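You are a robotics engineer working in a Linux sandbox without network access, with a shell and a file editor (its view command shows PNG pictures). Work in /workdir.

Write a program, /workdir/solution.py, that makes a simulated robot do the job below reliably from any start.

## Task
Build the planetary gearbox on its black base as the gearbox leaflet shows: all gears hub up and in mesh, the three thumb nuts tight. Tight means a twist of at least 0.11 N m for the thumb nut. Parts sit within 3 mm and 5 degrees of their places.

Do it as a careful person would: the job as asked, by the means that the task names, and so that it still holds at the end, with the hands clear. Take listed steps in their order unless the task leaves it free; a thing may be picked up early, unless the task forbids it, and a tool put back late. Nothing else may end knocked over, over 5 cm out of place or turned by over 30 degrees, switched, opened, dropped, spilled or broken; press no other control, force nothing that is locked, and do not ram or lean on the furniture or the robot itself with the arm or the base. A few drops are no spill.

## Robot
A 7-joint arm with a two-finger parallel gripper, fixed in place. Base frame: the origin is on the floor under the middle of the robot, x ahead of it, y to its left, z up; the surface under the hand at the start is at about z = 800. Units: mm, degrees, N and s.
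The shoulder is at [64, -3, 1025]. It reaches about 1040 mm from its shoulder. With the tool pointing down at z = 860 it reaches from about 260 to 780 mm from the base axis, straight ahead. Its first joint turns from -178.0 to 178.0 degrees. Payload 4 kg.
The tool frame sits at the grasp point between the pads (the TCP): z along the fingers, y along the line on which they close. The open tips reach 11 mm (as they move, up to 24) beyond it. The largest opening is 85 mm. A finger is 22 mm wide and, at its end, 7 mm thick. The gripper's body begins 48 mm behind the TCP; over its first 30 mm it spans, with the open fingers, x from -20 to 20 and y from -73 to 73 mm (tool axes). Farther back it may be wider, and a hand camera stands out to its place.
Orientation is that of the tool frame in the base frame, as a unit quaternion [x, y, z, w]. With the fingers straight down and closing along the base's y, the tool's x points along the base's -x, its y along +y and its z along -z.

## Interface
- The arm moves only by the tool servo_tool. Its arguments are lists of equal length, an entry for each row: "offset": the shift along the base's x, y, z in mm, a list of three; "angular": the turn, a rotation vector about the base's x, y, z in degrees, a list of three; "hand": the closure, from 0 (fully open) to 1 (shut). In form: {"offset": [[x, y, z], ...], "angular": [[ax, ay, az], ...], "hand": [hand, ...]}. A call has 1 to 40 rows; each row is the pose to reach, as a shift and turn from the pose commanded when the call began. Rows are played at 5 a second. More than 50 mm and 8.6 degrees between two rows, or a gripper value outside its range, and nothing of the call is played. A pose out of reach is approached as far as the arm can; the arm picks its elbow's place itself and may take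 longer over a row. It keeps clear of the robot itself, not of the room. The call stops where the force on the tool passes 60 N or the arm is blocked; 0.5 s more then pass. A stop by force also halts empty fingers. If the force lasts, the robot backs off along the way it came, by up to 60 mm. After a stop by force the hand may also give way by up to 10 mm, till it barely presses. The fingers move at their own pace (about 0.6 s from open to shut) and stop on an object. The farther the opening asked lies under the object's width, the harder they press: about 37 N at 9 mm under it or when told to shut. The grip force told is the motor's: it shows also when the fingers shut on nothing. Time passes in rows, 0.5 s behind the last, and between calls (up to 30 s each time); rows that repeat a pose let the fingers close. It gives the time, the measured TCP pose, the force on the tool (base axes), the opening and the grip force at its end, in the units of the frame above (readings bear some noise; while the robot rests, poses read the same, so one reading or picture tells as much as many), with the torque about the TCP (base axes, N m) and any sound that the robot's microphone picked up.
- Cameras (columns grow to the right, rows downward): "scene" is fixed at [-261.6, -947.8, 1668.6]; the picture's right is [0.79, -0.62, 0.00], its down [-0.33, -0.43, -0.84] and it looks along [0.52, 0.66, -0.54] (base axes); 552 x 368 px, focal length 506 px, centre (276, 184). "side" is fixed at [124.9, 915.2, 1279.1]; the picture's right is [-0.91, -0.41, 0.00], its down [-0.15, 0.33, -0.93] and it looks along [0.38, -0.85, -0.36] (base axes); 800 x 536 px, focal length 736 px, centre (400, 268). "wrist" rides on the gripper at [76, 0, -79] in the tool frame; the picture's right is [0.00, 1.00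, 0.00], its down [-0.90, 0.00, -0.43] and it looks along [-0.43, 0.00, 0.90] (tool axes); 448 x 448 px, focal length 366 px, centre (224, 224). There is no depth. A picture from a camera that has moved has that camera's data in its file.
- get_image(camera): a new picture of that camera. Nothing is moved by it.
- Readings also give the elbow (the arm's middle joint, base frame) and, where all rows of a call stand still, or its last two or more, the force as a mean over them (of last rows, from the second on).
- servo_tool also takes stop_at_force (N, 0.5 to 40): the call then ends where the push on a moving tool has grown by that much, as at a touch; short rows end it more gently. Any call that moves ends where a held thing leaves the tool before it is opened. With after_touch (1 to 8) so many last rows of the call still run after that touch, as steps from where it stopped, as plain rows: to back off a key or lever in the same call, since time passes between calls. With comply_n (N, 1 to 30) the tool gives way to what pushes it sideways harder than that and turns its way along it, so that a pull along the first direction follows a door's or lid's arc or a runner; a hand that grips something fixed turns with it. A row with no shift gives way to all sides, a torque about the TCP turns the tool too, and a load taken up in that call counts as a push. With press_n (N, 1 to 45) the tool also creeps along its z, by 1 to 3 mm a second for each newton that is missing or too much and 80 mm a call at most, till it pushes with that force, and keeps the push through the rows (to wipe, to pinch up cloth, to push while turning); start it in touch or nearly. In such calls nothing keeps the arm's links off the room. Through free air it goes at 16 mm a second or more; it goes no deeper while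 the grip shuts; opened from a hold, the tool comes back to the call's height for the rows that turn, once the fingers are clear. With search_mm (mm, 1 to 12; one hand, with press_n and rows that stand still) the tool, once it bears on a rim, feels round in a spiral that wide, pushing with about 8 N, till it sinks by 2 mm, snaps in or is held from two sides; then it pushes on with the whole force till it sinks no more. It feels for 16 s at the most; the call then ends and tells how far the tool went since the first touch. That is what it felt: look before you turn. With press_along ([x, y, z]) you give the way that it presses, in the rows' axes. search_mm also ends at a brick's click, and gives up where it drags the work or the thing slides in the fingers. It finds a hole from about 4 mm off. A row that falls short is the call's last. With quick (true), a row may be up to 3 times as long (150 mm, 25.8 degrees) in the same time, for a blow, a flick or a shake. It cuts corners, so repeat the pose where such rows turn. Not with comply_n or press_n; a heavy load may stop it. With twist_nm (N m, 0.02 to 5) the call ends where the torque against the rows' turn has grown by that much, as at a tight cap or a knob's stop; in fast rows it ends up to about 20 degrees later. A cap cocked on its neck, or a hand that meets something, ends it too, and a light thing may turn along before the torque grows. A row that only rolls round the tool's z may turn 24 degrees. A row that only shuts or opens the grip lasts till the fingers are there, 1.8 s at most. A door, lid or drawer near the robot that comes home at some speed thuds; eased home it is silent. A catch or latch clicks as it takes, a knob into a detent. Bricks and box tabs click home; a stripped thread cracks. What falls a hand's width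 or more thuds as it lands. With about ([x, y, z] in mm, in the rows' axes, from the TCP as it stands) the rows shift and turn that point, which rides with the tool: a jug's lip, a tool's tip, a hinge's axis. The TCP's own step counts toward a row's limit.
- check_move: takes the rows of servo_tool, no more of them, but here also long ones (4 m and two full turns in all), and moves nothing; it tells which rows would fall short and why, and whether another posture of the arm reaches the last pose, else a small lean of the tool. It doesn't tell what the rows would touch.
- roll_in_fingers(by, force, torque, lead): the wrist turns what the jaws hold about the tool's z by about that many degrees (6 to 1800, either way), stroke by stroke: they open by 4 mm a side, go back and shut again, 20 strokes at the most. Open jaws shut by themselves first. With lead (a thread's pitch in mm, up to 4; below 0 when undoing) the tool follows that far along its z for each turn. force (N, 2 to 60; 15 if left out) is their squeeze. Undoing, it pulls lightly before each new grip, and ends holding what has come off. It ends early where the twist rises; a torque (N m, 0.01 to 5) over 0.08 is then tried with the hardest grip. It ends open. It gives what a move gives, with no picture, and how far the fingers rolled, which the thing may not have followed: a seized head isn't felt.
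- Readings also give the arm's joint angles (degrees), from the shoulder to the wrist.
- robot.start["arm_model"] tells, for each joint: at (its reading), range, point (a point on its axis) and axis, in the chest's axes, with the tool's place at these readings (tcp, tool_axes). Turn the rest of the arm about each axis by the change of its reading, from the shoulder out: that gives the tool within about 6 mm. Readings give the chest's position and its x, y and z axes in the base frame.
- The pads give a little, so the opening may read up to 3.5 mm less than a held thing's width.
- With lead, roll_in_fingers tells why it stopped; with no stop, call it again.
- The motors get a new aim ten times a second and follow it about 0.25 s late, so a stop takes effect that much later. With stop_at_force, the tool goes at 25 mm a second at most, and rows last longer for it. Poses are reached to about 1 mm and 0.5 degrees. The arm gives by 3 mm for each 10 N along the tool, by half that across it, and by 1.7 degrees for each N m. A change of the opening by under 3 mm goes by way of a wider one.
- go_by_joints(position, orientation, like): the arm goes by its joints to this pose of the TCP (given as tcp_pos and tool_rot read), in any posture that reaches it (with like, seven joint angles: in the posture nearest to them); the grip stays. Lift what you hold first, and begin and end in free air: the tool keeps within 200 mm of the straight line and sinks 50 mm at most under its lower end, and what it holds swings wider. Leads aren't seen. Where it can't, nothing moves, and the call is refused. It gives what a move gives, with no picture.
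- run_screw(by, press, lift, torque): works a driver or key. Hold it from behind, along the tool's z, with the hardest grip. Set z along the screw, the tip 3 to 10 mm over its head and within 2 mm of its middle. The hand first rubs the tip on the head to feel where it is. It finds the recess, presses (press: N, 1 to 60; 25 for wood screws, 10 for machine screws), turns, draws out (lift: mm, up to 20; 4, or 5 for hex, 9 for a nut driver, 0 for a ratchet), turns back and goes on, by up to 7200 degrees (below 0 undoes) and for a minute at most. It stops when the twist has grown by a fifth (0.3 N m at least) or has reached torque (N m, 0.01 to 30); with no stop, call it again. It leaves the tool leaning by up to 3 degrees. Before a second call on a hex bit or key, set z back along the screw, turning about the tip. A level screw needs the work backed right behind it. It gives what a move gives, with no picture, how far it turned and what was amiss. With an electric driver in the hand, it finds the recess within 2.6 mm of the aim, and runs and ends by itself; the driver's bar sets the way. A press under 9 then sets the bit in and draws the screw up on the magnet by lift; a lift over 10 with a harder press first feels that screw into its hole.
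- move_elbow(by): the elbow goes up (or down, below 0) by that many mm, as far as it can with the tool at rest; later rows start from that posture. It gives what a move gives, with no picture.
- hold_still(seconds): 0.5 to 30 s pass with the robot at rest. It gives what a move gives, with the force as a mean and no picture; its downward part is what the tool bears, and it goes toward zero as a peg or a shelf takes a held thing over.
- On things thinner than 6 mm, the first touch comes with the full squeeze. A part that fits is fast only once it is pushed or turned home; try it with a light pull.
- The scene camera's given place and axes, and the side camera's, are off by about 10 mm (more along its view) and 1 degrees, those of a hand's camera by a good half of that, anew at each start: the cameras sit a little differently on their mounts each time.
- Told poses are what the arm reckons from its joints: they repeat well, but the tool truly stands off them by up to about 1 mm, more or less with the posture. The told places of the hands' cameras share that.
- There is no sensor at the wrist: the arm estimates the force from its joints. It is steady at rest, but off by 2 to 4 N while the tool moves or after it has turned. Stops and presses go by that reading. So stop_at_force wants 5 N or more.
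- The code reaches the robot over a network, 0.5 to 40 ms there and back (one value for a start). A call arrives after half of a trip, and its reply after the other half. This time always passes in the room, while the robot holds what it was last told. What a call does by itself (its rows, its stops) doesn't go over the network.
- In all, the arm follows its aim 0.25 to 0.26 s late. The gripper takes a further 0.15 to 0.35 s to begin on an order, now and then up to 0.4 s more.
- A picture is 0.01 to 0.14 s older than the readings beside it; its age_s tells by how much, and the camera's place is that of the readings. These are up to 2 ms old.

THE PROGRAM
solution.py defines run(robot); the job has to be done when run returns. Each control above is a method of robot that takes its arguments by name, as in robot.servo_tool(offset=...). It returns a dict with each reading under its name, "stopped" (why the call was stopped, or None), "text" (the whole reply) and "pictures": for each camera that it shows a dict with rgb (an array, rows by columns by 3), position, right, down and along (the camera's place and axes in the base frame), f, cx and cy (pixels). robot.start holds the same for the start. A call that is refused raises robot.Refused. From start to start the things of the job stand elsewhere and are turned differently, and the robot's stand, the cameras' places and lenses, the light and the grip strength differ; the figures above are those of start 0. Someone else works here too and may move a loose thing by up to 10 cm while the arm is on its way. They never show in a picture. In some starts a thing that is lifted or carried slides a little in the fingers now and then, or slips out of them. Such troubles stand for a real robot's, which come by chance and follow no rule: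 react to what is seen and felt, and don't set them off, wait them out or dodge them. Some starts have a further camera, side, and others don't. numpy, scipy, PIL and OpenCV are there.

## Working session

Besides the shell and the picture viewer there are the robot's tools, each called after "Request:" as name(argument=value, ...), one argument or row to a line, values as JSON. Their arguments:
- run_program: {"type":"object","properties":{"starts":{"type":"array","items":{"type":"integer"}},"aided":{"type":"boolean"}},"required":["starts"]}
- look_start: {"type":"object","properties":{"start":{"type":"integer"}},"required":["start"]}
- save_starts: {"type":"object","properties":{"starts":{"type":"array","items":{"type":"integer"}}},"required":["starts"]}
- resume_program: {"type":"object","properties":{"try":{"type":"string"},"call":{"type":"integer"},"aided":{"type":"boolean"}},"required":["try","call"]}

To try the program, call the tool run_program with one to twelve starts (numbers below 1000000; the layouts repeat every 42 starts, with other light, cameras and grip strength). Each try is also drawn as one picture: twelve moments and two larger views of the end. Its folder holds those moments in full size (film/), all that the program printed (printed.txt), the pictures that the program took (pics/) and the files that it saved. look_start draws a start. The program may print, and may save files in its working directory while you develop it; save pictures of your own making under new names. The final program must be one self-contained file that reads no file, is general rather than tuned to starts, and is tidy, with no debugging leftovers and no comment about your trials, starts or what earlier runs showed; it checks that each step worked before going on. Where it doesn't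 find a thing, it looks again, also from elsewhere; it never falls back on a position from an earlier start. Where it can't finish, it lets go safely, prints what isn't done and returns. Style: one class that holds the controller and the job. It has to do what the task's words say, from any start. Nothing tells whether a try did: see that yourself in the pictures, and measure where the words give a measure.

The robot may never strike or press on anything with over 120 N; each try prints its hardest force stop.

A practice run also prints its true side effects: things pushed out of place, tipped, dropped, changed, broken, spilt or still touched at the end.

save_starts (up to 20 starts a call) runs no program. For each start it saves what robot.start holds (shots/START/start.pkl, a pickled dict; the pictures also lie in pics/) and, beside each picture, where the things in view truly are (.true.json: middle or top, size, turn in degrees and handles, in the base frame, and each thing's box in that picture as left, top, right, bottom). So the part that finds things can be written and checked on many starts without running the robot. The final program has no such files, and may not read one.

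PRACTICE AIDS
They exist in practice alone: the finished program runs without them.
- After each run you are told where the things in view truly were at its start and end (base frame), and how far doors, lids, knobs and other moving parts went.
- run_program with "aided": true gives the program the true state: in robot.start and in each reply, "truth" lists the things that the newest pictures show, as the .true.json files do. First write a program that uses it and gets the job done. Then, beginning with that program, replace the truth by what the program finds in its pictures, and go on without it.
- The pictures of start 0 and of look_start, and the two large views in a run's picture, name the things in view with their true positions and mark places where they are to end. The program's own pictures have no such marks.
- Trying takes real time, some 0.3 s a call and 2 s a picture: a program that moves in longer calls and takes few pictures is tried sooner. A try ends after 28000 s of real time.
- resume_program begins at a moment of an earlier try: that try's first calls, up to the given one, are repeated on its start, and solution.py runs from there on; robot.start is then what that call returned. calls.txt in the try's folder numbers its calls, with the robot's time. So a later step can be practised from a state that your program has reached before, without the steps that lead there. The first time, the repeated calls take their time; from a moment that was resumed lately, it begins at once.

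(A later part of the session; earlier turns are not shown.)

View /tmp/a.png

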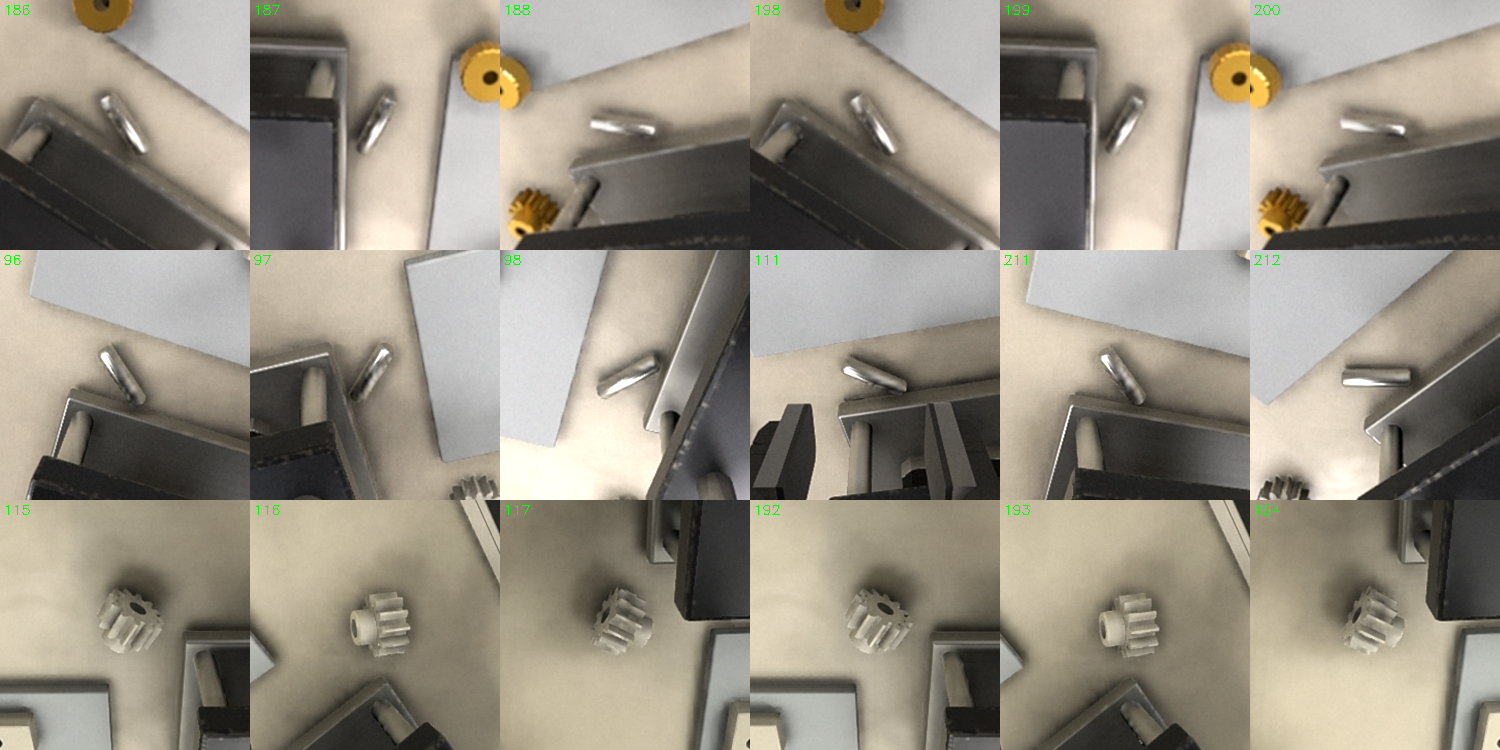

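```bash
cd /workdir/dev; wc -l p*_*.py; cat mk.sh; cat p1_geom.py p2_pics.py
```

```text
  181 p1_geom.py
   90 p2_pics.py
  211 p3_model.py
  264 p4_bench.py
  310 p5_arm.py
  150 p6_parts.py
  205 p7_handle.py
  154 p8_job.py
 1565 total
#!/bin/bash
# mk.sh dev -> solution.py with logging tail; mk.sh final -> the clean program
cd /workdir/dev
if [ "$1" = final ]; then cat p[0-9]_*.py > ../solution.py; else cat p[0-9]_*.py t_dev.py $2 > ../solution.py; fi
python3 -m py_compile ../solution.py
"""Builds the planetary gearbox: pins, sun gear, planet gears, ring gear, bridge, thumb nuts.

The wrist camera is calibrated on the base's three brass bushes. Parts are then found by
matching the edges of simple solid models to its pictures. Lengths are in mm and angles in
degrees; a pose is a 4 x 4 matrix. A part's own frame has its origin in the middle of its
underside and z up its axis. The base's frame has its origin at the foot of the motor shaft
and x towards the rear post.
"""
import functools
import itertools
from types import SimpleNamespace

import cv2
import numpy as np
from scipy import ndimage
from scipy.optimize import least_squares
from scipy.spatial.transform import Rotation

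X, Y, Z = np.eye(3)

PLATE_HEIGHT = 65.3          # top of the black plate over the bench
PLATE_BACK, PLATE_FRONT, PLATE_SIDE, PLATE_THICKNESS = 66.3, -51.7, 64.0, 12.0
BUSH_ANGLES, BUSH_CIRCLE = (60.0, -60.0, 180.0), 24.0
POST_ANGLES, POST_CIRCLE = (0.0, 120.0, -120.0), 55.0
SHOULDER, STUD_TOP, SHAFT_TOP = 40.8, 54.7, 17.7     # heights over the plate
BOARD, RACK = 8.0, 18.0      # heights of the boards and of the pin rack over the bench
LEAFLET_WIDTH, LEAFLET_LENGTH, LEAFLET_LEAN = 420.0, 297.0, 60.0
BENCH_GUESS = 800.0
PIN_DEPTH = 9.6
TOOTH_HEIGHT, ARM_THICKNESS = 12.0, 5.8
NUT_PITCH = 1.0
NUT_TWIST = 0.2              # N m; tight is 0.11 or more
SURE, LIKELY = 0.85, 0.6     # scores of a match to a picture
WIDE_OPEN = 85.2
APPROACH = 48.0              # length of the straight way into and out of a grasp
MOST_LEAN = 63.0             # of the fingers from plumb
WRIST = -309.5 * Z           # where the last three joints meet, in the tool frame
LOOKOUT = np.array([420.0, 0.0, 1140.0])     # a place for the hand, well above everything


# ---------------------------------------------------------------- poses

def unit(v):
    return v / np.maximum(np.linalg.norm(v, axis=-1, keepdims=True), 1e-9)


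def wrap(angle, period=360.0):
    return (angle + period / 2) % period - period / 2


def bearing(v):
    return float(np.degrees(np.arctan2(v[1], v[0])))


def towards(angle):
    """Level unit vector(s) with the given bearing(s)."""
    a = np.radians(angle)
    return np.stack([np.cos(a), np.sin(a), np.zeros_like(a)], axis=-1)


def angle_between(a, b):
    return float(np.degrees(np.arctan2(np.linalg.norm(np.cross(a, b)), np.dot(a, b))))


def shift(v):
    pose = np.eye(4)
    pose[:3, 3] = v
    return pose


def turn(rotation_vector):
    pose = np.eye(4)
    pose[:3, :3] = cv2.Rodrigues(np.radians(np.asarray(rotation_vector, float)))[0]
    return pose


def turn_vector(pose):
    return Rotation.from_matrix(pose[:3, :3]).as_rotvec(degrees=True)


def swing(a, b):
    """The shortest turn that takes direction a to direction b."""
    axis = np.cross(a, b)
    if np.linalg.norm(axis) < 1e-6:
        axis = np.cross(a, X if abs(a[0]) < 0.9 else Y)
    return turn(unit(axis) * angle_between(a, b))


def inverse(pose):
    return np.linalg.inv(pose)


def apply(pose, points):
    return np.asarray(points, float) @ pose[:3, :3].T + pose[:3, 3]


def origin(pose):
    return pose[:3, 3].copy()


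def axis_of(pose):
    return pose[:3, 2].copy()


def tilt_of(pose):
    return angle_between(axis_of(pose), Z)


def spin_of(pose):
    """Bearing of the x axis once the z axis has been swung plumb."""
    plumb = Z if pose[2, 2] > 0 else -Z
    return bearing((swing(axis_of(pose), plumb) @ pose)[:3, 0])


def placed(pose, local_point, at):
    """The pose, shifted so that one of its own points lies at the given place."""
    return shift(at - apply(pose, local_point)) @ pose


def blend(a, b, t):
    pose = turn(t * turn_vector(b @ inverse(a))) @ a
    pose[:3, 3] = (1 - t) * origin(a) + t * origin(b)
    return pose


def row_count(a, b, speed):
    """How many servo rows the step between two poses needs, as a fraction."""
    return max(np.linalg.norm(origin(b) - origin(a)) * 5 / speed, np.linalg.norm(turn_vector(b @ inverse(a))) / 7.2)


def paced(poses, speed):
    """Evenly spaced servo rows along a chain of poses."""
    run = np.cumsum([0] + [row_count(a, b, speed) + 1e-6 for a, b in zip(poses, poses[1:])])
    places = np.interp(np.linspace(0, run[-1], int(run[-1]) + 2)[1:-1], run, np.arange(len(poses)))
    return [blend(poses[int(k)], poses[int(k) + 1], k % 1) for k in places] + [poses[-1]]


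def plumb(pose, pivot):
    """The pose, swung upright about one of its own points."""
    return placed(swing(axis_of(pose), Z) @ pose, pivot, apply(pose, pivot))


def tool_attitude(pointing, camera_side):
    """Tool with its fingers along `pointing` and its camera towards that bearing."""
    return swing(-Z, pointing) @ turn(Z * camera_side) @ turn(X * 180)


# ---------------------------------------------------------------- the gripper's shape

def finger_reach(opening):
    """How far the fingertips reach beyond the TCP; they swing on 57.5 mm links."""
    return float(np.sqrt(57.5 ** 2 - (opening / 2 - 5.7) ** 2)) - 33.0


def finger_blocks(opening):
    """Each finger as stacked blocks, each block as eight corners in the tool frame."""
    tip, pad = finger_reach(opening), opening / 2
    levels = [(tip, 11, pad, pad + 7.2), (tip - 18, 11, pad, pad + 12), (tip - 37, 13.5, pad, pad + 19),
              (tip - 47, 14, pad, pad + 32), (tip - 58, 19.5, min(pad + 1, 30), pad + 35),
              (-66, 19.5, 8, 62 + 0.25 * pad)]
    return [np.array([(sx * half, side * y, z) for z, half, *ys in pair for sx in (-1, 1) for y in ys])
            for side in (-1, 1) for pair in zip(levels, levels[1:])]


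@functools.lru_cache(maxsize=256)
def finger_points(opening):
    weights = np.array([[u * v * w for u in (a, 1 - a) for v in (b, 1 - b) for w in (c, 1 - c)]
                        for a in np.linspace(0, 1, 5) for b in np.linspace(0, 1, 6) for c in np.linspace(0, 1, 4)])
    return np.concatenate([weights @ block for block in finger_blocks(opening)])


def block_points(*spans):
    return np.array(list(itertools.product(*(np.linspace(a, b, int((b - a) / 14) + 2) for a, b in spans))))


BODY_POINTS = np.concatenate(
    [radius * towards(np.arange(0, 360, 20.0)) + z * Z
     for radius, levels in ((44, range(-82, -150, -15)), (48, range(-150, -330, -20))) for z in levels]
    + [block_points((-20, 20), (-66, 66), (-85, -66)), block_points((-30, 30), (-30, 30), (-64, -63)),
       block_points((40, 112), (-26, 26), (-125, -68)), block_points((40, 80), (-48, 48), (-205, -165))])


# ---------------------------------------------------------------- pictures

def project(view, points, camera=None):
    camera = view.camera if camera is None else camera
    local = (np.asarray(points, float) - camera[:3, 3]) @ camera[:3, :3]
    return local[..., :2] / np.maximum(local[..., 2:], 1.0) * view.f + view.centre


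def on_level(view, pixels, height):
    """Where the rays through these pixels meet a level plane."""
    flat = (np.asarray(pixels, float) - view.centre) / view.f
    rays = np.concatenate([flat, np.ones_like(flat[..., :1])], -1) @ view.camera[:3, :3].T
    return origin(view.camera) + rays * (height - view.camera[2, 3]) / np.minimum(rays[..., 2:], -1e-3)


def sample(image, pixels, method=cv2.INTER_LINEAR):
    """Values of an image at a two-dimensional array of pixel positions; zero outside."""
    return cv2.remap(image.astype(np.float32), np.clip(pixels, -99, 9999).astype(np.float32), None, method)


def unhidden(view, points):
    """Which points lie inside the picture and are not behind a finger."""
    pixel = np.rint(project(view, points)).astype(int)
    rows, columns = view.clear.shape
    u, v = np.clip(pixel[..., 0], 3, columns - 4), np.clip(pixel[..., 1], 3, rows - 4)
    local = apply(inverse(view.tool), points)
    between = (np.abs(local[..., 1]) < view.opening / 2 - 0.3) & (local[..., 2] < finger_reach(view.opening))
    return (u == pixel[..., 0]) & (v == pixel[..., 1]) & (view.clear[v, u] | between)


def brassiness(image):
    red, green, blue = np.moveaxis(image.astype(np.float32), -1, 0)
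    return (np.minimum(red, 1.4 * green) - blue - np.maximum(red - 1.8 * green, 0)) / (red + blue + 20)


def bush_points(base):
    return apply(base, BUSH_CIRCLE * towards(np.array(BUSH_ANGLES)))


def spot_base(view, height):
    """Rough pose of the base, but for thirds of a turn: three brass spots on a black field."""
    light = view.image.mean(axis=2)
    yellow = view.image[..., :2].mean(axis=2) - view.image[..., 2]
    dark = 0.42 * np.percentile(light, 90)
    on_black = cv2.medianBlur(light.astype(np.uint8), 41) < dark
    spots = (brassiness(view.image) > 0.22) & (yellow > 0.25 * dark) & on_black & view.clear
    _, _, boxes, _ = cv2.connectedComponentsWithStats(cv2.dilate(spots.astype(np.uint8), np.ones((3, 3))))
    boxes = np.array([box for box in boxes[1:] if 6 <= min(box[2:4]) and max(box[2:4]) <= 45]).reshape(-1, 5)
    boxes = boxes[np.argsort(-boxes[:, 4])[:25]]
    points = on_level(view, boxes[:, :2] + (boxes[:, 2:4] - 1) / 2, height)
    best, best_error = None, 0.12
    for triple in itertools.combinations(points, 3):
        corners = np.array(triple)
        sides = np.linalg.norm(corners - np.roll(corners, 1, axis=0), axis=1) / (BUSH_CIRCLE * np.sqrt(3))
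        if abs(sides.mean() - 1) > 0.15 or np.ptp(sides) > best_error:
            continue
        middle = corners.mean(axis=0)
        around = middle + towards(np.arange(0, 360, 10.0))[:, None] * np.array([[35], [40], [45]])
        if np.mean(sample(light, project(view, around)) < dark) > 0.65:
            spin = np.angle(sum(np.exp(3j * np.radians(bearing(middle - c))) for c in corners), deg=True) / 3
            best, best_error = shift(middle) @ turn(Z * spin), np.ptp(sides)
    return best


def bush_pixel(view, guess):
    """Exact pixel of the middle of a bush near the guessed point, or None."""
    spokes, radii = towards(np.arange(0, 360, 7.5)), np.arange(2.0, 8.1, 0.1)
    yellow = view.image[..., :2].mean(axis=2) - 0.6 * view.image[..., 2]
    terms = np.c_[spokes[:, :2], np.ones(len(spokes))]
    middle = np.array(guess, float)
    for _ in range(4):
        if not unhidden(view, middle + 7 * spokes).all():
            return None
        profile = sample(yellow, project(view, middle + spokes[:, None] * radii[:, None]))
        floor = 0.65 * profile.min(axis=1, keepdims=True) + 0.35 * profile.max(axis=1, keepdims=True)
        weight = np.maximum(profile - floor, 1e-6)
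        radius = weight @ radii / weight.sum(axis=1)
        circle = least_squares(lambda q, r=radius: terms @ q - r, [0, 0, 5], loss="cauchy", f_scale=0.15)
        middle[:2] += circle.x[:2]
    good = np.percentile(np.abs(circle.fun), 70) < 0.2 and abs(circle.x[2] - 5) < 0.7
    return project(view, middle) if good else None


def plate_lightness(views, base):
    """Mean brightness just inside the plate's corners: low only for the true heading."""
    corners = apply(base, [[(x, y, 0) for x in (PLATE_FRONT + inset, PLATE_BACK - inset)
                            for y in (inset - PLATE_SIDE, PLATE_SIDE - inset)] for inset in (2.5, 4, 6)])
    return np.concatenate([sample(v.image, project(v, corners))[unhidden(v, corners)] for v in views]).mean()
```

```bash
cd /workdir/dev; cat p3_model.py
```

```text
# ---------------------------------------------------------------- the parts' shapes

def circle(radius, centre=(0.0, 0.0)):
    return radius * towards(np.arange(0, 360, 7.5))[:, :2] + np.asarray(centre)[:2]


def rectangle(near, far, side):
    return np.array([(near, -side), (far, -side), (far, side), (near, side)], float)


def repeated(corners, count):
    """An outline made of a few corners, repeated round the axis."""
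    spins = np.exp(2j * np.pi * np.arange(count) / count)
    points = (spins[:, None] * np.array([complex(x, y) for x, y in corners])).ravel()
    return np.c_[points.real, points.imag]


def mirrored(half):
    return [(x, -y) for x, y in half] + half[::-1]


def filled(shape, points):
    index = np.clip(((points - shape.corner) / shape.cell).astype(int), 0, np.array(shape.voxels.shape) - 1)
    return shape.voxels[index[..., 0], index[..., 1], index[..., 2]]


def solid(name, prisms, step, bevel=0.0, cell=0.4, **facts):
    """A part made of prisms (outline, bottom, top, solid or hollow), with points on its edges.

    `period` is the turn after which the part looks the same (0 if it is round). `rests` lists
    the tilts and heights of the middle at which it can lie. `bands` are the cylinders by which it
    can be held (diameter, height, lowest level for the fingers); it is fitted by the first.
    `usual` is the score of a good match to a picture.
    """
    radius = max(np.linalg.norm(outline, axis=1).max() for outline, *_ in prisms)
    height = max(top for _, _, top, is_solid in prisms if is_solid)
    shape = SimpleNamespace(name=name, radius=radius, height=height, middle=height / 2 * Z, cell=cell,
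                            corner=np.array([-radius - 2, -radius - 2, -2]), **facts)
    width = int((2 * radius + 4) / shape.cell)
    levels = np.arange(-2, height + 2, shape.cell) + shape.cell / 2
    shape.voxels = np.zeros((width, width, len(levels)), bool)
    rims, walls = [], []
    for outline, bottom, top, is_solid in prisms:
        fine = np.zeros((3 * width, 3 * width), np.uint8)
        cv2.fillPoly(fine, [((outline - shape.corner[:2]) * 3 / shape.cell).astype(np.int32)], 1)
        shape.voxels[(fine.T[1::3, 1::3, None] > 0) & (levels > bottom) & (levels < top)] = is_solid
        corners = np.c_[outline, np.zeros(len(outline))]
        sides = np.roll(corners, -1, axis=0) - corners
        normals = np.cross(unit(sides), Z) * (1 if is_solid else -1)
        ends = np.r_[0, np.cumsum(np.linalg.norm(sides, axis=1))]
        for run in np.arange(step / 2, ends[-1], step):
            k = np.searchsorted(ends, run) - 1
            point = corners[k] + unit(sides[k]) * (run - ends[k])
            rims += [(point + z * Z, unit(sides[k]), normals[k], up * Z) for z, up in ((bottom, -1), (top, 1))]
        walls += [(corner + z * Z, normals[k - 1], normals[k])
                  for k, corner in enumerate(corners) for z in np.arange(bottom + step / 2, top, step)]
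    rims, walls = np.array(rims), np.reshape(walls, (-1, 3, 3))
    point, _, out, up = np.moveaxis(rims, 1, 0)
    out, up = 1.5 * cell * out, 1.5 * cell * up
    shape.rims = rims[filled(shape, point - out - up)
                      & ~filled(shape, point + out - up) & ~filled(shape, point + up - out)]
    shape.rims[:, 0] += bevel * (shape.rims[:, 3] - shape.rims[:, 2])
    out = 1.5 * cell * unit(walls[:, 1] + walls[:, 2])
    shape.walls = walls[filled(shape, walls[:, 0] - out) & ~filled(shape, walls[:, 0] + out)]
    coarse = shape.voxels[::3, ::3, ::3]
    shape.skin = (np.argwhere(coarse & ~ndimage.binary_erosion(coarse)) * 3 + 0.5) * shape.cell + shape.corner
    return shape


TEETH = repeated(mirrored([(9.45, 1.55), (11.2, 1.6), (12.4, 1.25), (13.6, 0.45)]), 12)
INNER_TEETH = repeated(mirrored([(37.95, 2.3), (34.3, 0.4)]), 36)
SPOKES = repeated(mirrored([(3.0, 4.7), (39.0, 4.7)]), 3)
ARMS = repeated(mirrored([(5.6, 9.5)] + [(55 + x, y) for x, y, _ in 9.5 * towards(np.arange(90, 0, -20.0))]), 3)
ARM_HOLES = POST_CIRCLE * towards(np.array(POST_ANGLES))
GEAR_RESTS = ((0, 10), (22, 6), (34, 7), (62, 12), (90, 13), (125, 12), (180, 10))

PIN = solid("planet pin", [(circle(3.9), 0.6, 29.4, True)],
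            step=0.8, bevel=0.45, count=3, colour="plain", usual=0.55, period=0,
            rests=((0, 15), (90, 4)), bands=((8, 23, 16), (8, 23, None)))
PLANET = solid("planet gear", [(TEETH, 0, 12, True), (circle(7.4), 12, 19.7, True), (circle(4), 0, 19.7, False)],
               step=1.2, count=3, colour="plain", usual=0.5, period=30,
               rests=GEAR_RESTS, bands=((15.5, 17, 13), (27, 6, None)))
SUN = solid("sun gear", [(TEETH, 0, 12, True), (circle(8.6), 12, 20.7, True), (circle(4), 0, 20.7, False)],
            step=1.2, count=1, colour="brass", usual=0.42, period=30,
            rests=GEAR_RESTS, bands=((17.5, 17, 13), (27, 6, None)))
NUT = solid("thumb nut", [(circle(6.4), 0, 5.6, True), (circle(10.7), 5.6, 14.6, True), (circle(3), 0, 14.6, False)],
            step=1.0, count=3, colour="brass", usual=0.8, period=0,
            rests=((0, 7.3), (18, 8.5), (47, 10), (90, 11), (155, 5), (180, 7.3)), bands=((22, 10, 4), (22, 10, None)))
RING = solid("ring gear",
             [(circle(44.8), 0, 26.4, True), (circle(38), 12, 26.4, False), (INNER_TEETH, 0, 12, False),
              (SPOKES, 22, 26.4, True), (circle(10.7), 22, 37.6, True), (circle(6), 37.6, 66.8, True)],
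             step=2.2, count=1, colour="red", usual=0.55, period=120,
             rests=((0, 34), (8, 31), (90, 45), (137, 31)), bands=((12, 56, 44), (12, 56, None)))
BRIDGE = solid("bearing bridge",
               [(ARMS, 0, 5.7, True), (circle(16.9), 0, 17.1, True), (circle(6), 0, 17.1, False)]
               + [(circle(3.2, hole), 0, 5.7, False) for hole in ARM_HOLES],
               step=2.0, count=1, colour="blue", usual=0.8, period=120,
               rests=((0, 9), (8, 7)), bands=((34, 12, 7.5),))
PLATE = solid("base plate", [(rectangle(PLATE_FRONT, PLATE_BACK, PLATE_SIDE), 0, PLATE_THICKNESS, True)],
              step=2.5, cell=1.0, usual=0.6)
DARK_PRINT = rectangle(-137, -69.5, 36.6) - [0, 134.2]
LEAFLET = solid("leaflet", [(rectangle(-LEAFLET_LENGTH / 2, LEAFLET_LENGTH / 2, LEAFLET_WIDTH / 2), 0, 2, True),
                            (DARK_PRINT, 0, 2, False)],
                step=5.0, cell=1.0, usual=0.8)


# ---------------------------------------------------------------- matching shapes to pictures

def edge_field(image):
    """Edge directions as doubled angles (complex); a clear edge has a length near one."""
    smooth = cv2.GaussianBlur(np.sqrt(image + np.float32(8)), (0, 0), 0.8)
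    slope = (cv2.Scharr(smooth, -1, 1, 0) + 1j * cv2.Scharr(smooth, -1, 0, 1)) / 32
    energy = (np.abs(slope) ** 2).sum(axis=2)
    return ((slope ** 2).sum(axis=2) / (energy + 0.01 + 5 * np.median(energy))).astype(np.complex64)


def visible_edges(shape, pose, view, most=None):
    """The edge points that the view shows: places, pixels and normals in the picture."""
    eye = apply(inverse(pose), origin(view.camera))
    facing = np.einsum("nij,nj->ni", shape.walls[:, 1:], eye - shape.walls[:, 0])
    walls = shape.walls[facing[:, 0] * facing[:, 1] < 0]
    points = np.r_[shape.rims[:, 0], walls[:, 0]]
    along = np.r_[shape.rims[:, 1], np.tile(Z, (len(walls), 1))]
    out = unit(np.r_[shape.rims[:, 2] + shape.rims[:, 3], walls[:, 1] + walls[:, 2]])
    if most and len(points) > most:
        some = np.linspace(0, len(points) - 1, most).astype(int)
        points, along, out = points[some], along[some], out[some]
    steps = np.geomspace(1, np.hypot(2 * shape.radius, shape.height), 26)[:, None, None]
    seen = ~filled(shape, points + 1.4 * shape.cell * out + steps * unit(eye - points)).any(axis=0)
    seen &= np.abs((along * unit(eye - points)).sum(axis=1)) < 0.98
    points, along = apply(pose, points[seen]), along[seen] @ pose[:3, :3].T
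    pixels = project(view, points)
    along = project(view, points + 0.1 * along) - pixels
    seen = unhidden(view, points)
    return points[seen], pixels[seen], unit(along[seen])[:, ::-1] * [1, -1]


def match_scores(shape, pose, views, offsets=np.zeros((1, 3)), most=None):
    """How well the shape's edges lie on the pictures' (1 is good), for each shift of the pose.

    Every direction of edge counts alike, so that a long straight edge is no match.
    """
    total, count = np.zeros(len(offsets)), 0
    middle = apply(pose, shape.middle)
    for view in views:
        _, pixels, normals = visible_edges(shape, pose, view, most)
        flat = [1, view.field.shape[1]]
        moves = np.rint(project(view, middle + offsets) - project(view, middle)).astype(int) @ flat
        found = view.field.take(moves[:, None] + np.rint(pixels).astype(int) @ flat, mode="clip")
        wanted = (normals[:, 0] - 1j * normals[:, 1]) ** 2
        weights = 1 / (3 + (np.outer(wanted, wanted.conj()).real > 0.8).sum(axis=1))
        total += (found @ (wanted * weights).astype(np.complex64)).real
        count += weights.sum()
    return total / max(count, 2) / shape.usual


def edge_offsets(view, pixels, normals, span):
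    """Distance along each normal to the likeliest edge within `span` pixels, and its weight."""
    steps = np.arange(-span - 1, span + 1.01, 0.25)
    profile = np.sqrt(np.maximum(sample(view.image, pixels[:, None] + normals[:, None] * steps[:, None],
                                        cv2.INTER_CUBIC), 0) + 8)
    slope = np.linalg.norm(profile[:, 6:] - profile[:, :-6], axis=2)
    middle, before, after = slope[:, 1:-1], slope[:, :-2], slope[:, 2:]
    peaks = middle * (middle >= before) * (middle > after)
    best = (np.sqrt(peaks) * np.exp(-0.5 * (steps[4:-4] / span) ** 2)).argmax(axis=1)
    peak, before, after = (a[np.arange(len(best)), best] for a in (peaks, before, after))
    between = np.clip(0.5 * (after - before) / np.maximum(2 * peak - before - after, 1e-6), -0.5, 0.5)
    return steps[4:-4][best] + 0.25 * between, peak ** 2 / (peak ** 2 + 1.0)


def refine(shape, pose, views, slack=(20, 20, 20, 40, 40, 40), axes=np.eye(3), spans=(3, 2.5, 2, 1.5, 1.5)):
    """Moves the pose onto the pictures' edges; gives it with its score.

    `slack` is how far it may be expected to shift along and turn about the three `axes`.
    """
    moved = np.zeros(6)
    stiffness = np.diag(1 / np.square(slack))
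    for span in spans:
        middle = apply(pose, shape.middle)
        rows, gaps, weights = [np.zeros((0, 6))], [[]], [[]]
        for view in views:
            points, pixels, normals = visible_edges(shape, pose, view)
            if len(points) == 0:
                continue
            gap, weight = edge_offsets(view, pixels, normals, span)
            per_mm = np.stack([((project(view, points + 0.1 * a) - pixels) * normals).sum(1) * 10 for a in axes.T], 1)
            rows.append(np.c_[per_mm, np.radians(np.cross((points - middle) @ axes, per_mm))])
            gaps.append(gap)
            weights.append(weight)
        rows, gaps, weights = (np.concatenate(a) for a in (rows, gaps, weights))
        step = np.zeros(6)
        for _ in range(4):
            weighted = rows.T * (weights / (1 + ((gaps - rows @ step) / (0.35 * span)) ** 2))
            step = np.linalg.solve(weighted @ rows + stiffness, weighted @ gaps - stiffness @ moved)
        moved += step
        pose = placed(turn(axes @ step[3:]) @ pose, shape.middle, middle + axes @ step[:3])
    return pose, float(match_scores(shape, pose, views)[0])


def level_grid(reach, step):
    x, y = np.meshgrid(*[np.arange(-reach, reach + 0.01, step)] * 2)
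    return np.c_[x.ravel(), y.ravel(), np.zeros(x.size)]


def attitudes(shape, tilt):
    """Turns that cover all the ways in which the shape can lie at this tilt."""
    spins = np.arange(0, shape.period, 6.0 if shape.period == 30 else 4.0) if shape.period else [0]
    headings = np.linspace(0, 360, int(np.ceil(24 * np.sqrt(abs(np.sin(np.radians(tilt)))) + 0.01)), endpoint=False)
    return [turn(towards(heading) * tilt) @ turn(Z * spin) for heading in headings for spin in spins]
```

```bash
cd /workdir/dev; cat p4_bench.py
```

```text
# ---------------------------------------------------------------- the bench
# A map has one cell for each mm of the base's frame, rows along x and columns along y.

MAP_CORNER, MAP_SIZE = np.array([-330, -660]), (800, 1320)
MAP_X, MAP_Y = (cells + corner for cells, corner in zip(np.ogrid[:MAP_SIZE[0], :MAP_SIZE[1]], MAP_CORNER))
PLATE_AREA = (MAP_X > PLATE_FRONT - 1) & (MAP_X < PLATE_BACK + 1) & (np.abs(MAP_Y) < PLATE_SIDE + 1)


def map_cells(base, points):
    cells = np.rint(apply(inverse(base), points)[..., :2]).astype(int) - MAP_CORNER
    return tuple(np.moveaxis(np.clip(cells, 0, np.array(MAP_SIZE) - 1), -1, 0))


def map_points(base, rows, columns, height):
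    return apply(base, np.stack(np.broadcast_arrays(rows + MAP_CORNER[0], columns + MAP_CORNER[1],
                                                    height - base[2, 3]), axis=-1))


def grown(heights, margin):
    return cv2.dilate(heights, cv2.getStructuringElement(cv2.MORPH_ELLIPSE, (2 * margin + 1,) * 2))


def behind_plate(eye, base, points):
    local, eye = apply(inverse(base), points), apply(inverse(base), eye)
    hidden = np.zeros(local.shape[:-1], bool)
    for level in (0, -PLATE_THICKNESS):
        x, y, _ = np.moveaxis(local + (eye - local) * (level - local[..., 2:]) / (eye[2] - local[..., 2:]), -1, 0)
        hidden |= (x > PLATE_FRONT - 2) & (x < PLATE_BACK + 2) & (np.abs(y) < PLATE_SIDE + 2)
    return hidden & (local[..., 2] < -PLATE_THICKNESS)


def in_sight(view, base, points):
    """Which points the view shows, hidden by neither a finger nor the base's plate."""
    return unhidden(view, points) & ~behind_plate(origin(view.camera), base, points)


def mosaic(base, views, layers, height, favour_overhead=4):
    """A map of the mean of the views' layers, as they lie on a level plane."""
    points = map_points(base, *(np.mgrid[:MAP_SIZE[0]:2, :MAP_SIZE[1]:2] + 0.5), height)
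    total, weights = 0, 1e-30
    for view, layer in zip(views, layers):
        weight = in_sight(view, base, points) * unit(origin(view.camera) - points)[..., 2] ** favour_overhead
        total = total + np.atleast_3d(sample(layer, project(view, points))) * weight[..., None]
        weights = weights + weight[..., None]
    return cv2.resize((total / weights).astype(np.float32), MAP_SIZE[::-1])


def specks(image):
    """Contrast of all that is small in every direction; long edges and plain surfaces have none."""
    grey = cv2.pyrDown(np.sqrt(image.mean(axis=2, dtype=np.float32) + 8))
    ends = np.rint(14 * towards(np.arange(0, 180, 10.0))[:, :2]).astype(int)
    lines = [cv2.line(np.zeros((29, 29), np.uint8), (14 - end).tolist(), (14 + end).tolist(), 1) for end in ends]
    without_dark = np.min([cv2.morphologyEx(grey, cv2.MORPH_CLOSE, line) for line in lines], axis=0)
    without_bright = np.max([cv2.morphologyEx(grey, cv2.MORPH_OPEN, line) for line in lines], axis=0)
    return cv2.pyrUp(np.clip(without_dark - without_bright - 0.15, 0, 1.5))


def colour_mask(view, colour):
    """Where a picture has the colour; plain steel is told by its contrast alone."""
    red, green, blue = np.moveaxis(view.image.astype(np.float32), -1, 0)
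    if colour == "red":
        return red > 1.9 * green + 10
    if colour == "blue":
        return (blue > 1.7 * red + 10) & (green > 0.3 * blue + 0.6 * red)
    if colour == "brass":
        return brassiness(view.image) > 0.33
    return specks(view.image)


def raised_points(views):
    """Points of printed or textured things, from features that neighbouring views share."""
    sift = cv2.SIFT_create(700, contrastThreshold=0.02)
    features = [sift.detectAndCompute(v.image.mean(axis=2).astype(np.uint8), v.clear.astype(np.uint8)) for v in views]
    points = [np.zeros((0, 3))]
    for (a, (keys_a, codes_a)), (b, (keys_b, codes_b)) in itertools.combinations(zip(views, features), 2):
        if min(len(keys_a), len(keys_b)) < 5 or not 60 < np.linalg.norm(origin(a.camera) - origin(b.camera)) < 260:
            continue
        matches = cv2.BFMatcher(cv2.NORM_L2, True).match(codes_a, codes_b)
        pixels = np.array([(keys_a[m.queryIdx].pt, keys_b[m.trainIdx].pt) for m in matches])
        found = cv2.triangulatePoints(inverse(a.camera)[:3], inverse(b.camera)[:3],
                                      ((pixels[:, 0] - a.centre) / a.f).T, ((pixels[:, 1] - b.centre) / b.f).T)
        found = (found[:3] / found[3]).T
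        points.append(found[np.linalg.norm(project(a, found) - pixels[:, 0], axis=1) < 1.2])
    return np.concatenate(points)


def find_leaflet(base, views):
    """Pose of the leaning leaflet's middle, or None: a plane through its print, then its outline."""
    points = apply(inverse(base), raised_points(views)) + PLATE_HEIGHT * Z
    points = points[(points[:, 2] > 8) & (points[:, 2] < 270) & (points[:, 0] > PLATE_BACK + 20)]
    if len(points) < 10:
        return None
    votes = []
    for skew in np.arange(-25, 25, 0.5):
        feet = points @ towards(skew) - points[:, 2] / np.tan(np.radians(LEAFLET_LEAN))
        counts = (np.abs(feet - feet[:, None]) < 2.5).sum(axis=1)
        votes.append((counts.max(), skew, feet[counts.argmax()]))
    _, skew, foot = max(votes)
    pose = base @ turn(Z * skew) @ shift([foot, 0, -PLATE_HEIGHT]) @ turn(-Y * LEAFLET_LEAN)
    poses = [pose @ shift([LEAFLET_LENGTH / 2 + 5, y, -2]) for y in range(-360, 361, 2)]
    pose = max(poses, key=lambda p: match_scores(LEAFLET, p, views[-7:], most=120)[0])
    pose, score = refine(LEAFLET, pose, views, slack=(5, 5, 2, 0.5, 0.5, 1))
    return pose if score > 0.75 else None


def boxes_round(mask, smallest):
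    """The mask's larger patches, each filled out to the rectangle round it."""
    mask = cv2.morphologyEx(mask.astype(np.uint8), cv2.MORPH_OPEN, np.ones((5, 5)))
    boxes = np.zeros(MAP_SIZE, np.uint8)
    for outline in cv2.findContours(mask, cv2.RETR_EXTERNAL, cv2.CHAIN_APPROX_SIMPLE)[0]:
        if cv2.contourArea(outline) > smallest:
            cv2.fillConvexPoly(boxes, np.rint(cv2.boxPoints(cv2.minAreaRect(outline))).astype(np.int32), 1)
    return boxes > 0


def chart_bench(base, views):
    """Map of the heights of all but the loose parts, and of where on the bench a part can lie."""
    bench = base[2, 3] - PLATE_HEIGHT
    leaflet_pose = find_leaflet(base, views)
    if leaflet_pose is None:
        return None
    leaflet = np.zeros(MAP_SIZE, np.float32)
    face = apply(leaflet_pose, LEAFLET.skin)
    leaflet[map_cells(base, face)] = np.maximum(face[:, 2] - bench, RACK + 2)
    leaflet = grown(leaflet, 3)
    low, high = (mosaic(base, views, [v.image for v in views], bench + level, 30) for level in (BOARD, RACK))
    light = low.mean(axis=2)
    bright = light > 0.72 * np.median(light[light > 1])
    front = np.argmax(bright.sum(axis=1) > 0.6 * np.maximum((light > 1).sum(axis=1), 500))
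    top = (light > 1) & (leaflet == 0)
    top[:front + 4] = False
    blue_low, blue_high = ((m[..., 2] - m[..., 0]) / (m[..., 2] + m[..., 0] + 1) for m in (low, high))
    bare = np.median(blue_low[top & bright])
    limit = (bare + np.median(blue_low[top & bright & (blue_low > bare + 0.05)])) / 2
    boards = boxes_round(top & bright & (blue_low > limit), 9000)
    rack = boxes_round(ndimage.binary_erosion(boards, iterations=7) & (blue_high < limit)
                       & (high.mean(axis=2) > np.median(light[boards])), 1500)
    bins = boxes_round((low[..., 2] > 2.2 * low[..., 1] + 15) & (leaflet == 0), 700)

    uncharted = (MAP_X > 300) | (MAP_Y < -540) | (MAP_Y > 580)
    patches = [(boards, BOARD), (rack, RACK), (bins, 80), (PLATE_AREA, PLATE_HEIGHT), (uncharted, 100),
               (np.hypot(MAP_X, MAP_Y) < 4.5, PLATE_HEIGHT + SHAFT_TOP)]
    patches += [(np.hypot(MAP_X - post[0], MAP_Y - post[1]) < radius, PLATE_HEIGHT + height)
                for post in ARM_HOLES for radius, height in ((6.5, SHOULDER), (3.5, STUD_TOP))]
    heights = leaflet
    for mask, height in patches:
        heights[mask] = np.maximum(heights[mask], height)
    return heights + np.float32(bench), top & (grown(heights, 3) <= RACK)


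def likely_places(base, views, shape, allowed, floors):
    """Where the pictures show something of the shape's colour and size: the best points, and a grid over the base."""
    heights = floors + (20 if shape is RING else 7)
    evidence = mosaic(base, views, [colour_mask(view, shape.colour) for view in views], heights[::2, ::2])
    spread = shape.radius * (0.8 if shape is RING or shape is PIN else 0.45)
    on_bench, anywhere = (cv2.GaussianBlur(layer, (0, 0), spread) for layer in (evidence * allowed, evidence))
    least = 0.04 if shape is PIN else 0.12
    peaks = np.argwhere((on_bench == cv2.dilate(on_bench, np.ones((15, 15)))) & (on_bench > least))
    peaks = peaks[np.argsort(-on_bench[tuple(peaks.T)])[:45 if shape is PIN else 20]]
    grid = np.argwhere((MAP_X % 14 == 0) & (MAP_Y % 14 == 0) & (np.hypot(MAP_X - 7, MAP_Y) < 105) & (anywhere > least))
    return [map_points(base, *cells.T, heights[tuple(cells.T)]) for cells in (peaks, grid)]


def best_pose(shape, views, point, floors, reach, rests):
    """The best matching pose near a point, among these ways of resting on these floors."""
    step = np.linalg.norm(origin(views[0].camera) - point) / views[0].f * 1.2
    offsets = np.concatenate([level_grid(reach, step) + (floor - floors[0]) * Z for floor in floors])
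    trials = []
    for tilt, height in rests:
        ranked = []
        for attitude in attitudes(shape, tilt):
            pose = placed(attitude, shape.middle, np.r_[point[:2], floors[0] + height])
            scores = match_scores(shape, pose, views[:3], offsets, 160)
            ranked.append((scores.max(), shift(offsets[scores.argmax()]) @ pose))
        trials += sorted(ranked, key=lambda trial: -trial[0])[:3]
    slack = (9, 9, 0.5, 1, 1, 20) if shape is PIN else (9, 9, 2, 9, 9, 20)
    best = max((refine(shape, pose, views, slack) for _, pose in trials), key=lambda fit: fit[1])
    return max(best, refine(shape, best[0], views, slack, spans=(6, 5, 4, 3, 2, 1.5)), key=lambda fit: fit[1])


# ---------------------------------------------------------------- ways to hold a part

# Where on the pads a part may lie: how far beside their middle, and how far up from their tips.
PAD_PLACES = ((0, 6), (0, 3), (-3, 4), (3, 4), (-6, 3.5), (6, 3.5), (-8.6, 2.2), (8.6, 2.2))


def new_part(shape, pose, score=0.0):
    """`faint` marks a part that the hand's last look before a grasp has failed to make out."""
    return SimpleNamespace(shape=shape, pose=pose, score=score, faint=False)


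def middle_of(part):
    return apply(part.pose, part.shape.middle)


def touches(part, point, margin):
    """Whether, seen from above, the point lies on the part or within the margin of it."""
    return np.linalg.norm((apply(part.pose, part.shape.skin) - point)[:, :2], axis=1).min() < margin + 2


def holds(part, bands, pitches):
    """Tool poses in the part's frame that close across its axis, each with its width and a penalty."""
    uphill = bearing(part.pose[2, :3])
    for (width, height, lowest), pitch in itertools.product(bands, pitches):
        sine, cosine = np.sin(np.radians(pitch)), np.cos(np.radians(pitch))
        if lowest is None:
            places = PAD_PLACES
        elif abs(pitch) <= 30:
            aside = np.clip(pitch / 4, -5, 5)
            places = [(aside, (height - lowest - (11 - abs(aside)) * abs(sine)) / cosine)]
        else:
            continue
        tip, fingers = finger_reach(width - 2), finger_points(width + 2)
        for aside, depth in places:
            hold = placed(turn(Y * pitch) @ turn(X * 180), [aside, 0, tip - depth], height * Z)
            if not filled(part.shape, apply(hold, fingers)).any():
                penalty = abs(aside) + 3 * max(0, 4 - depth) + 5 * (lowest is None) + 0.5 * abs(pitch)
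                yield from ((turn(Z * (uphill + spin)) @ hold, width, penalty) for spin in range(0, 360, 15))


def straddles(part):
    """Like holds, but closing level round the whole part from any side, however it lies."""
    skin = apply(part.pose, part.shape.skin) - middle_of(part)
    for heading in bearing(axis_of(part.pose)) + np.arange(0, 360, 15):
        across = towards(heading + 90)
        low, high = (skin @ across).min() - 0.5, (skin @ across).max() + 0.5
        skew = abs(wrap(angle_between(across, axis_of(part.pose)), 90))
        places = PAD_PLACES + ((-9, 0), (9, 0)) if high - low < 70 else ()
        for lean, (aside, depth) in itertools.product((-45, -27, -13, 0, 13, 27, 45), places):
            pose = placed(turn(Z * heading) @ turn(Y * lean) @ turn(X * 180),
                          [aside, 0, finger_reach(high - low - 6) - depth], middle_of(part) + across * (low + high) / 2)
            yield inverse(part.pose) @ pose, round(high - low), 2 * abs(aside) + 3 * max(0, 4 - depth) + skew / 2


def set_down_attitudes(hold, tilt):
    """Turns of a part that leave it at this tilt with the fingers closing level."""
    tips = [turn(hold[:3, 1] * angle) for angle in {tilt, -tilt}]
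    return [turn(Z * heading) @ tip for heading in range(0, 360, 20) for tip in tips]


def held_pose(shape, grip, view):
    """The held part's pose and score; it may have sunk or spun between the pads if it then matches clearly better."""
    fits = []
    for sunk, spin in itertools.product((0, 2, 3, 4, 5, 6.5, 8), range(-15, 15, 5) if shape.period else [0]):
        pose, score = refine(shape, shift(-sunk * Z) @ view.tool @ grip @ turn(Z * spin), [view],
                             slack=(0.3, 0.3, 0.05, 0.1, 0.3, 3), axes=view.tool[:3, :3], spans=(3, 2, 1.5))
        fits.append((score - 0.3 * (sunk > 0) - 0.01 * sunk - 0.1 * (spin != 0), pose, score))
    return max(fits, key=lambda fit: fit[0])[1:]


def seated_pose(shape, pose, view):
    """The pose and score of a part on its pin or stud, where a gear may have turned."""
    return max((refine(shape, pose @ turn(Z * spin), [view], slack=(0.6, 0.6, 0.5, 0.1, 0.1, 5))
                for spin in (range(-15, 15, 5) if shape.period else [0])), key=lambda fit: fit[1])


def centred(grip):
    """A part's pose in the tool frame once the pads have closed on it."""
    axis = axis_of(grip)
    if abs(axis[1]) > 0.35:
        return grip
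    return placed(swing(axis, unit(axis * [1, 0, 1])) @ grip, 12 * Z, apply(grip, 12 * Z) * [1, 0, 1])
```

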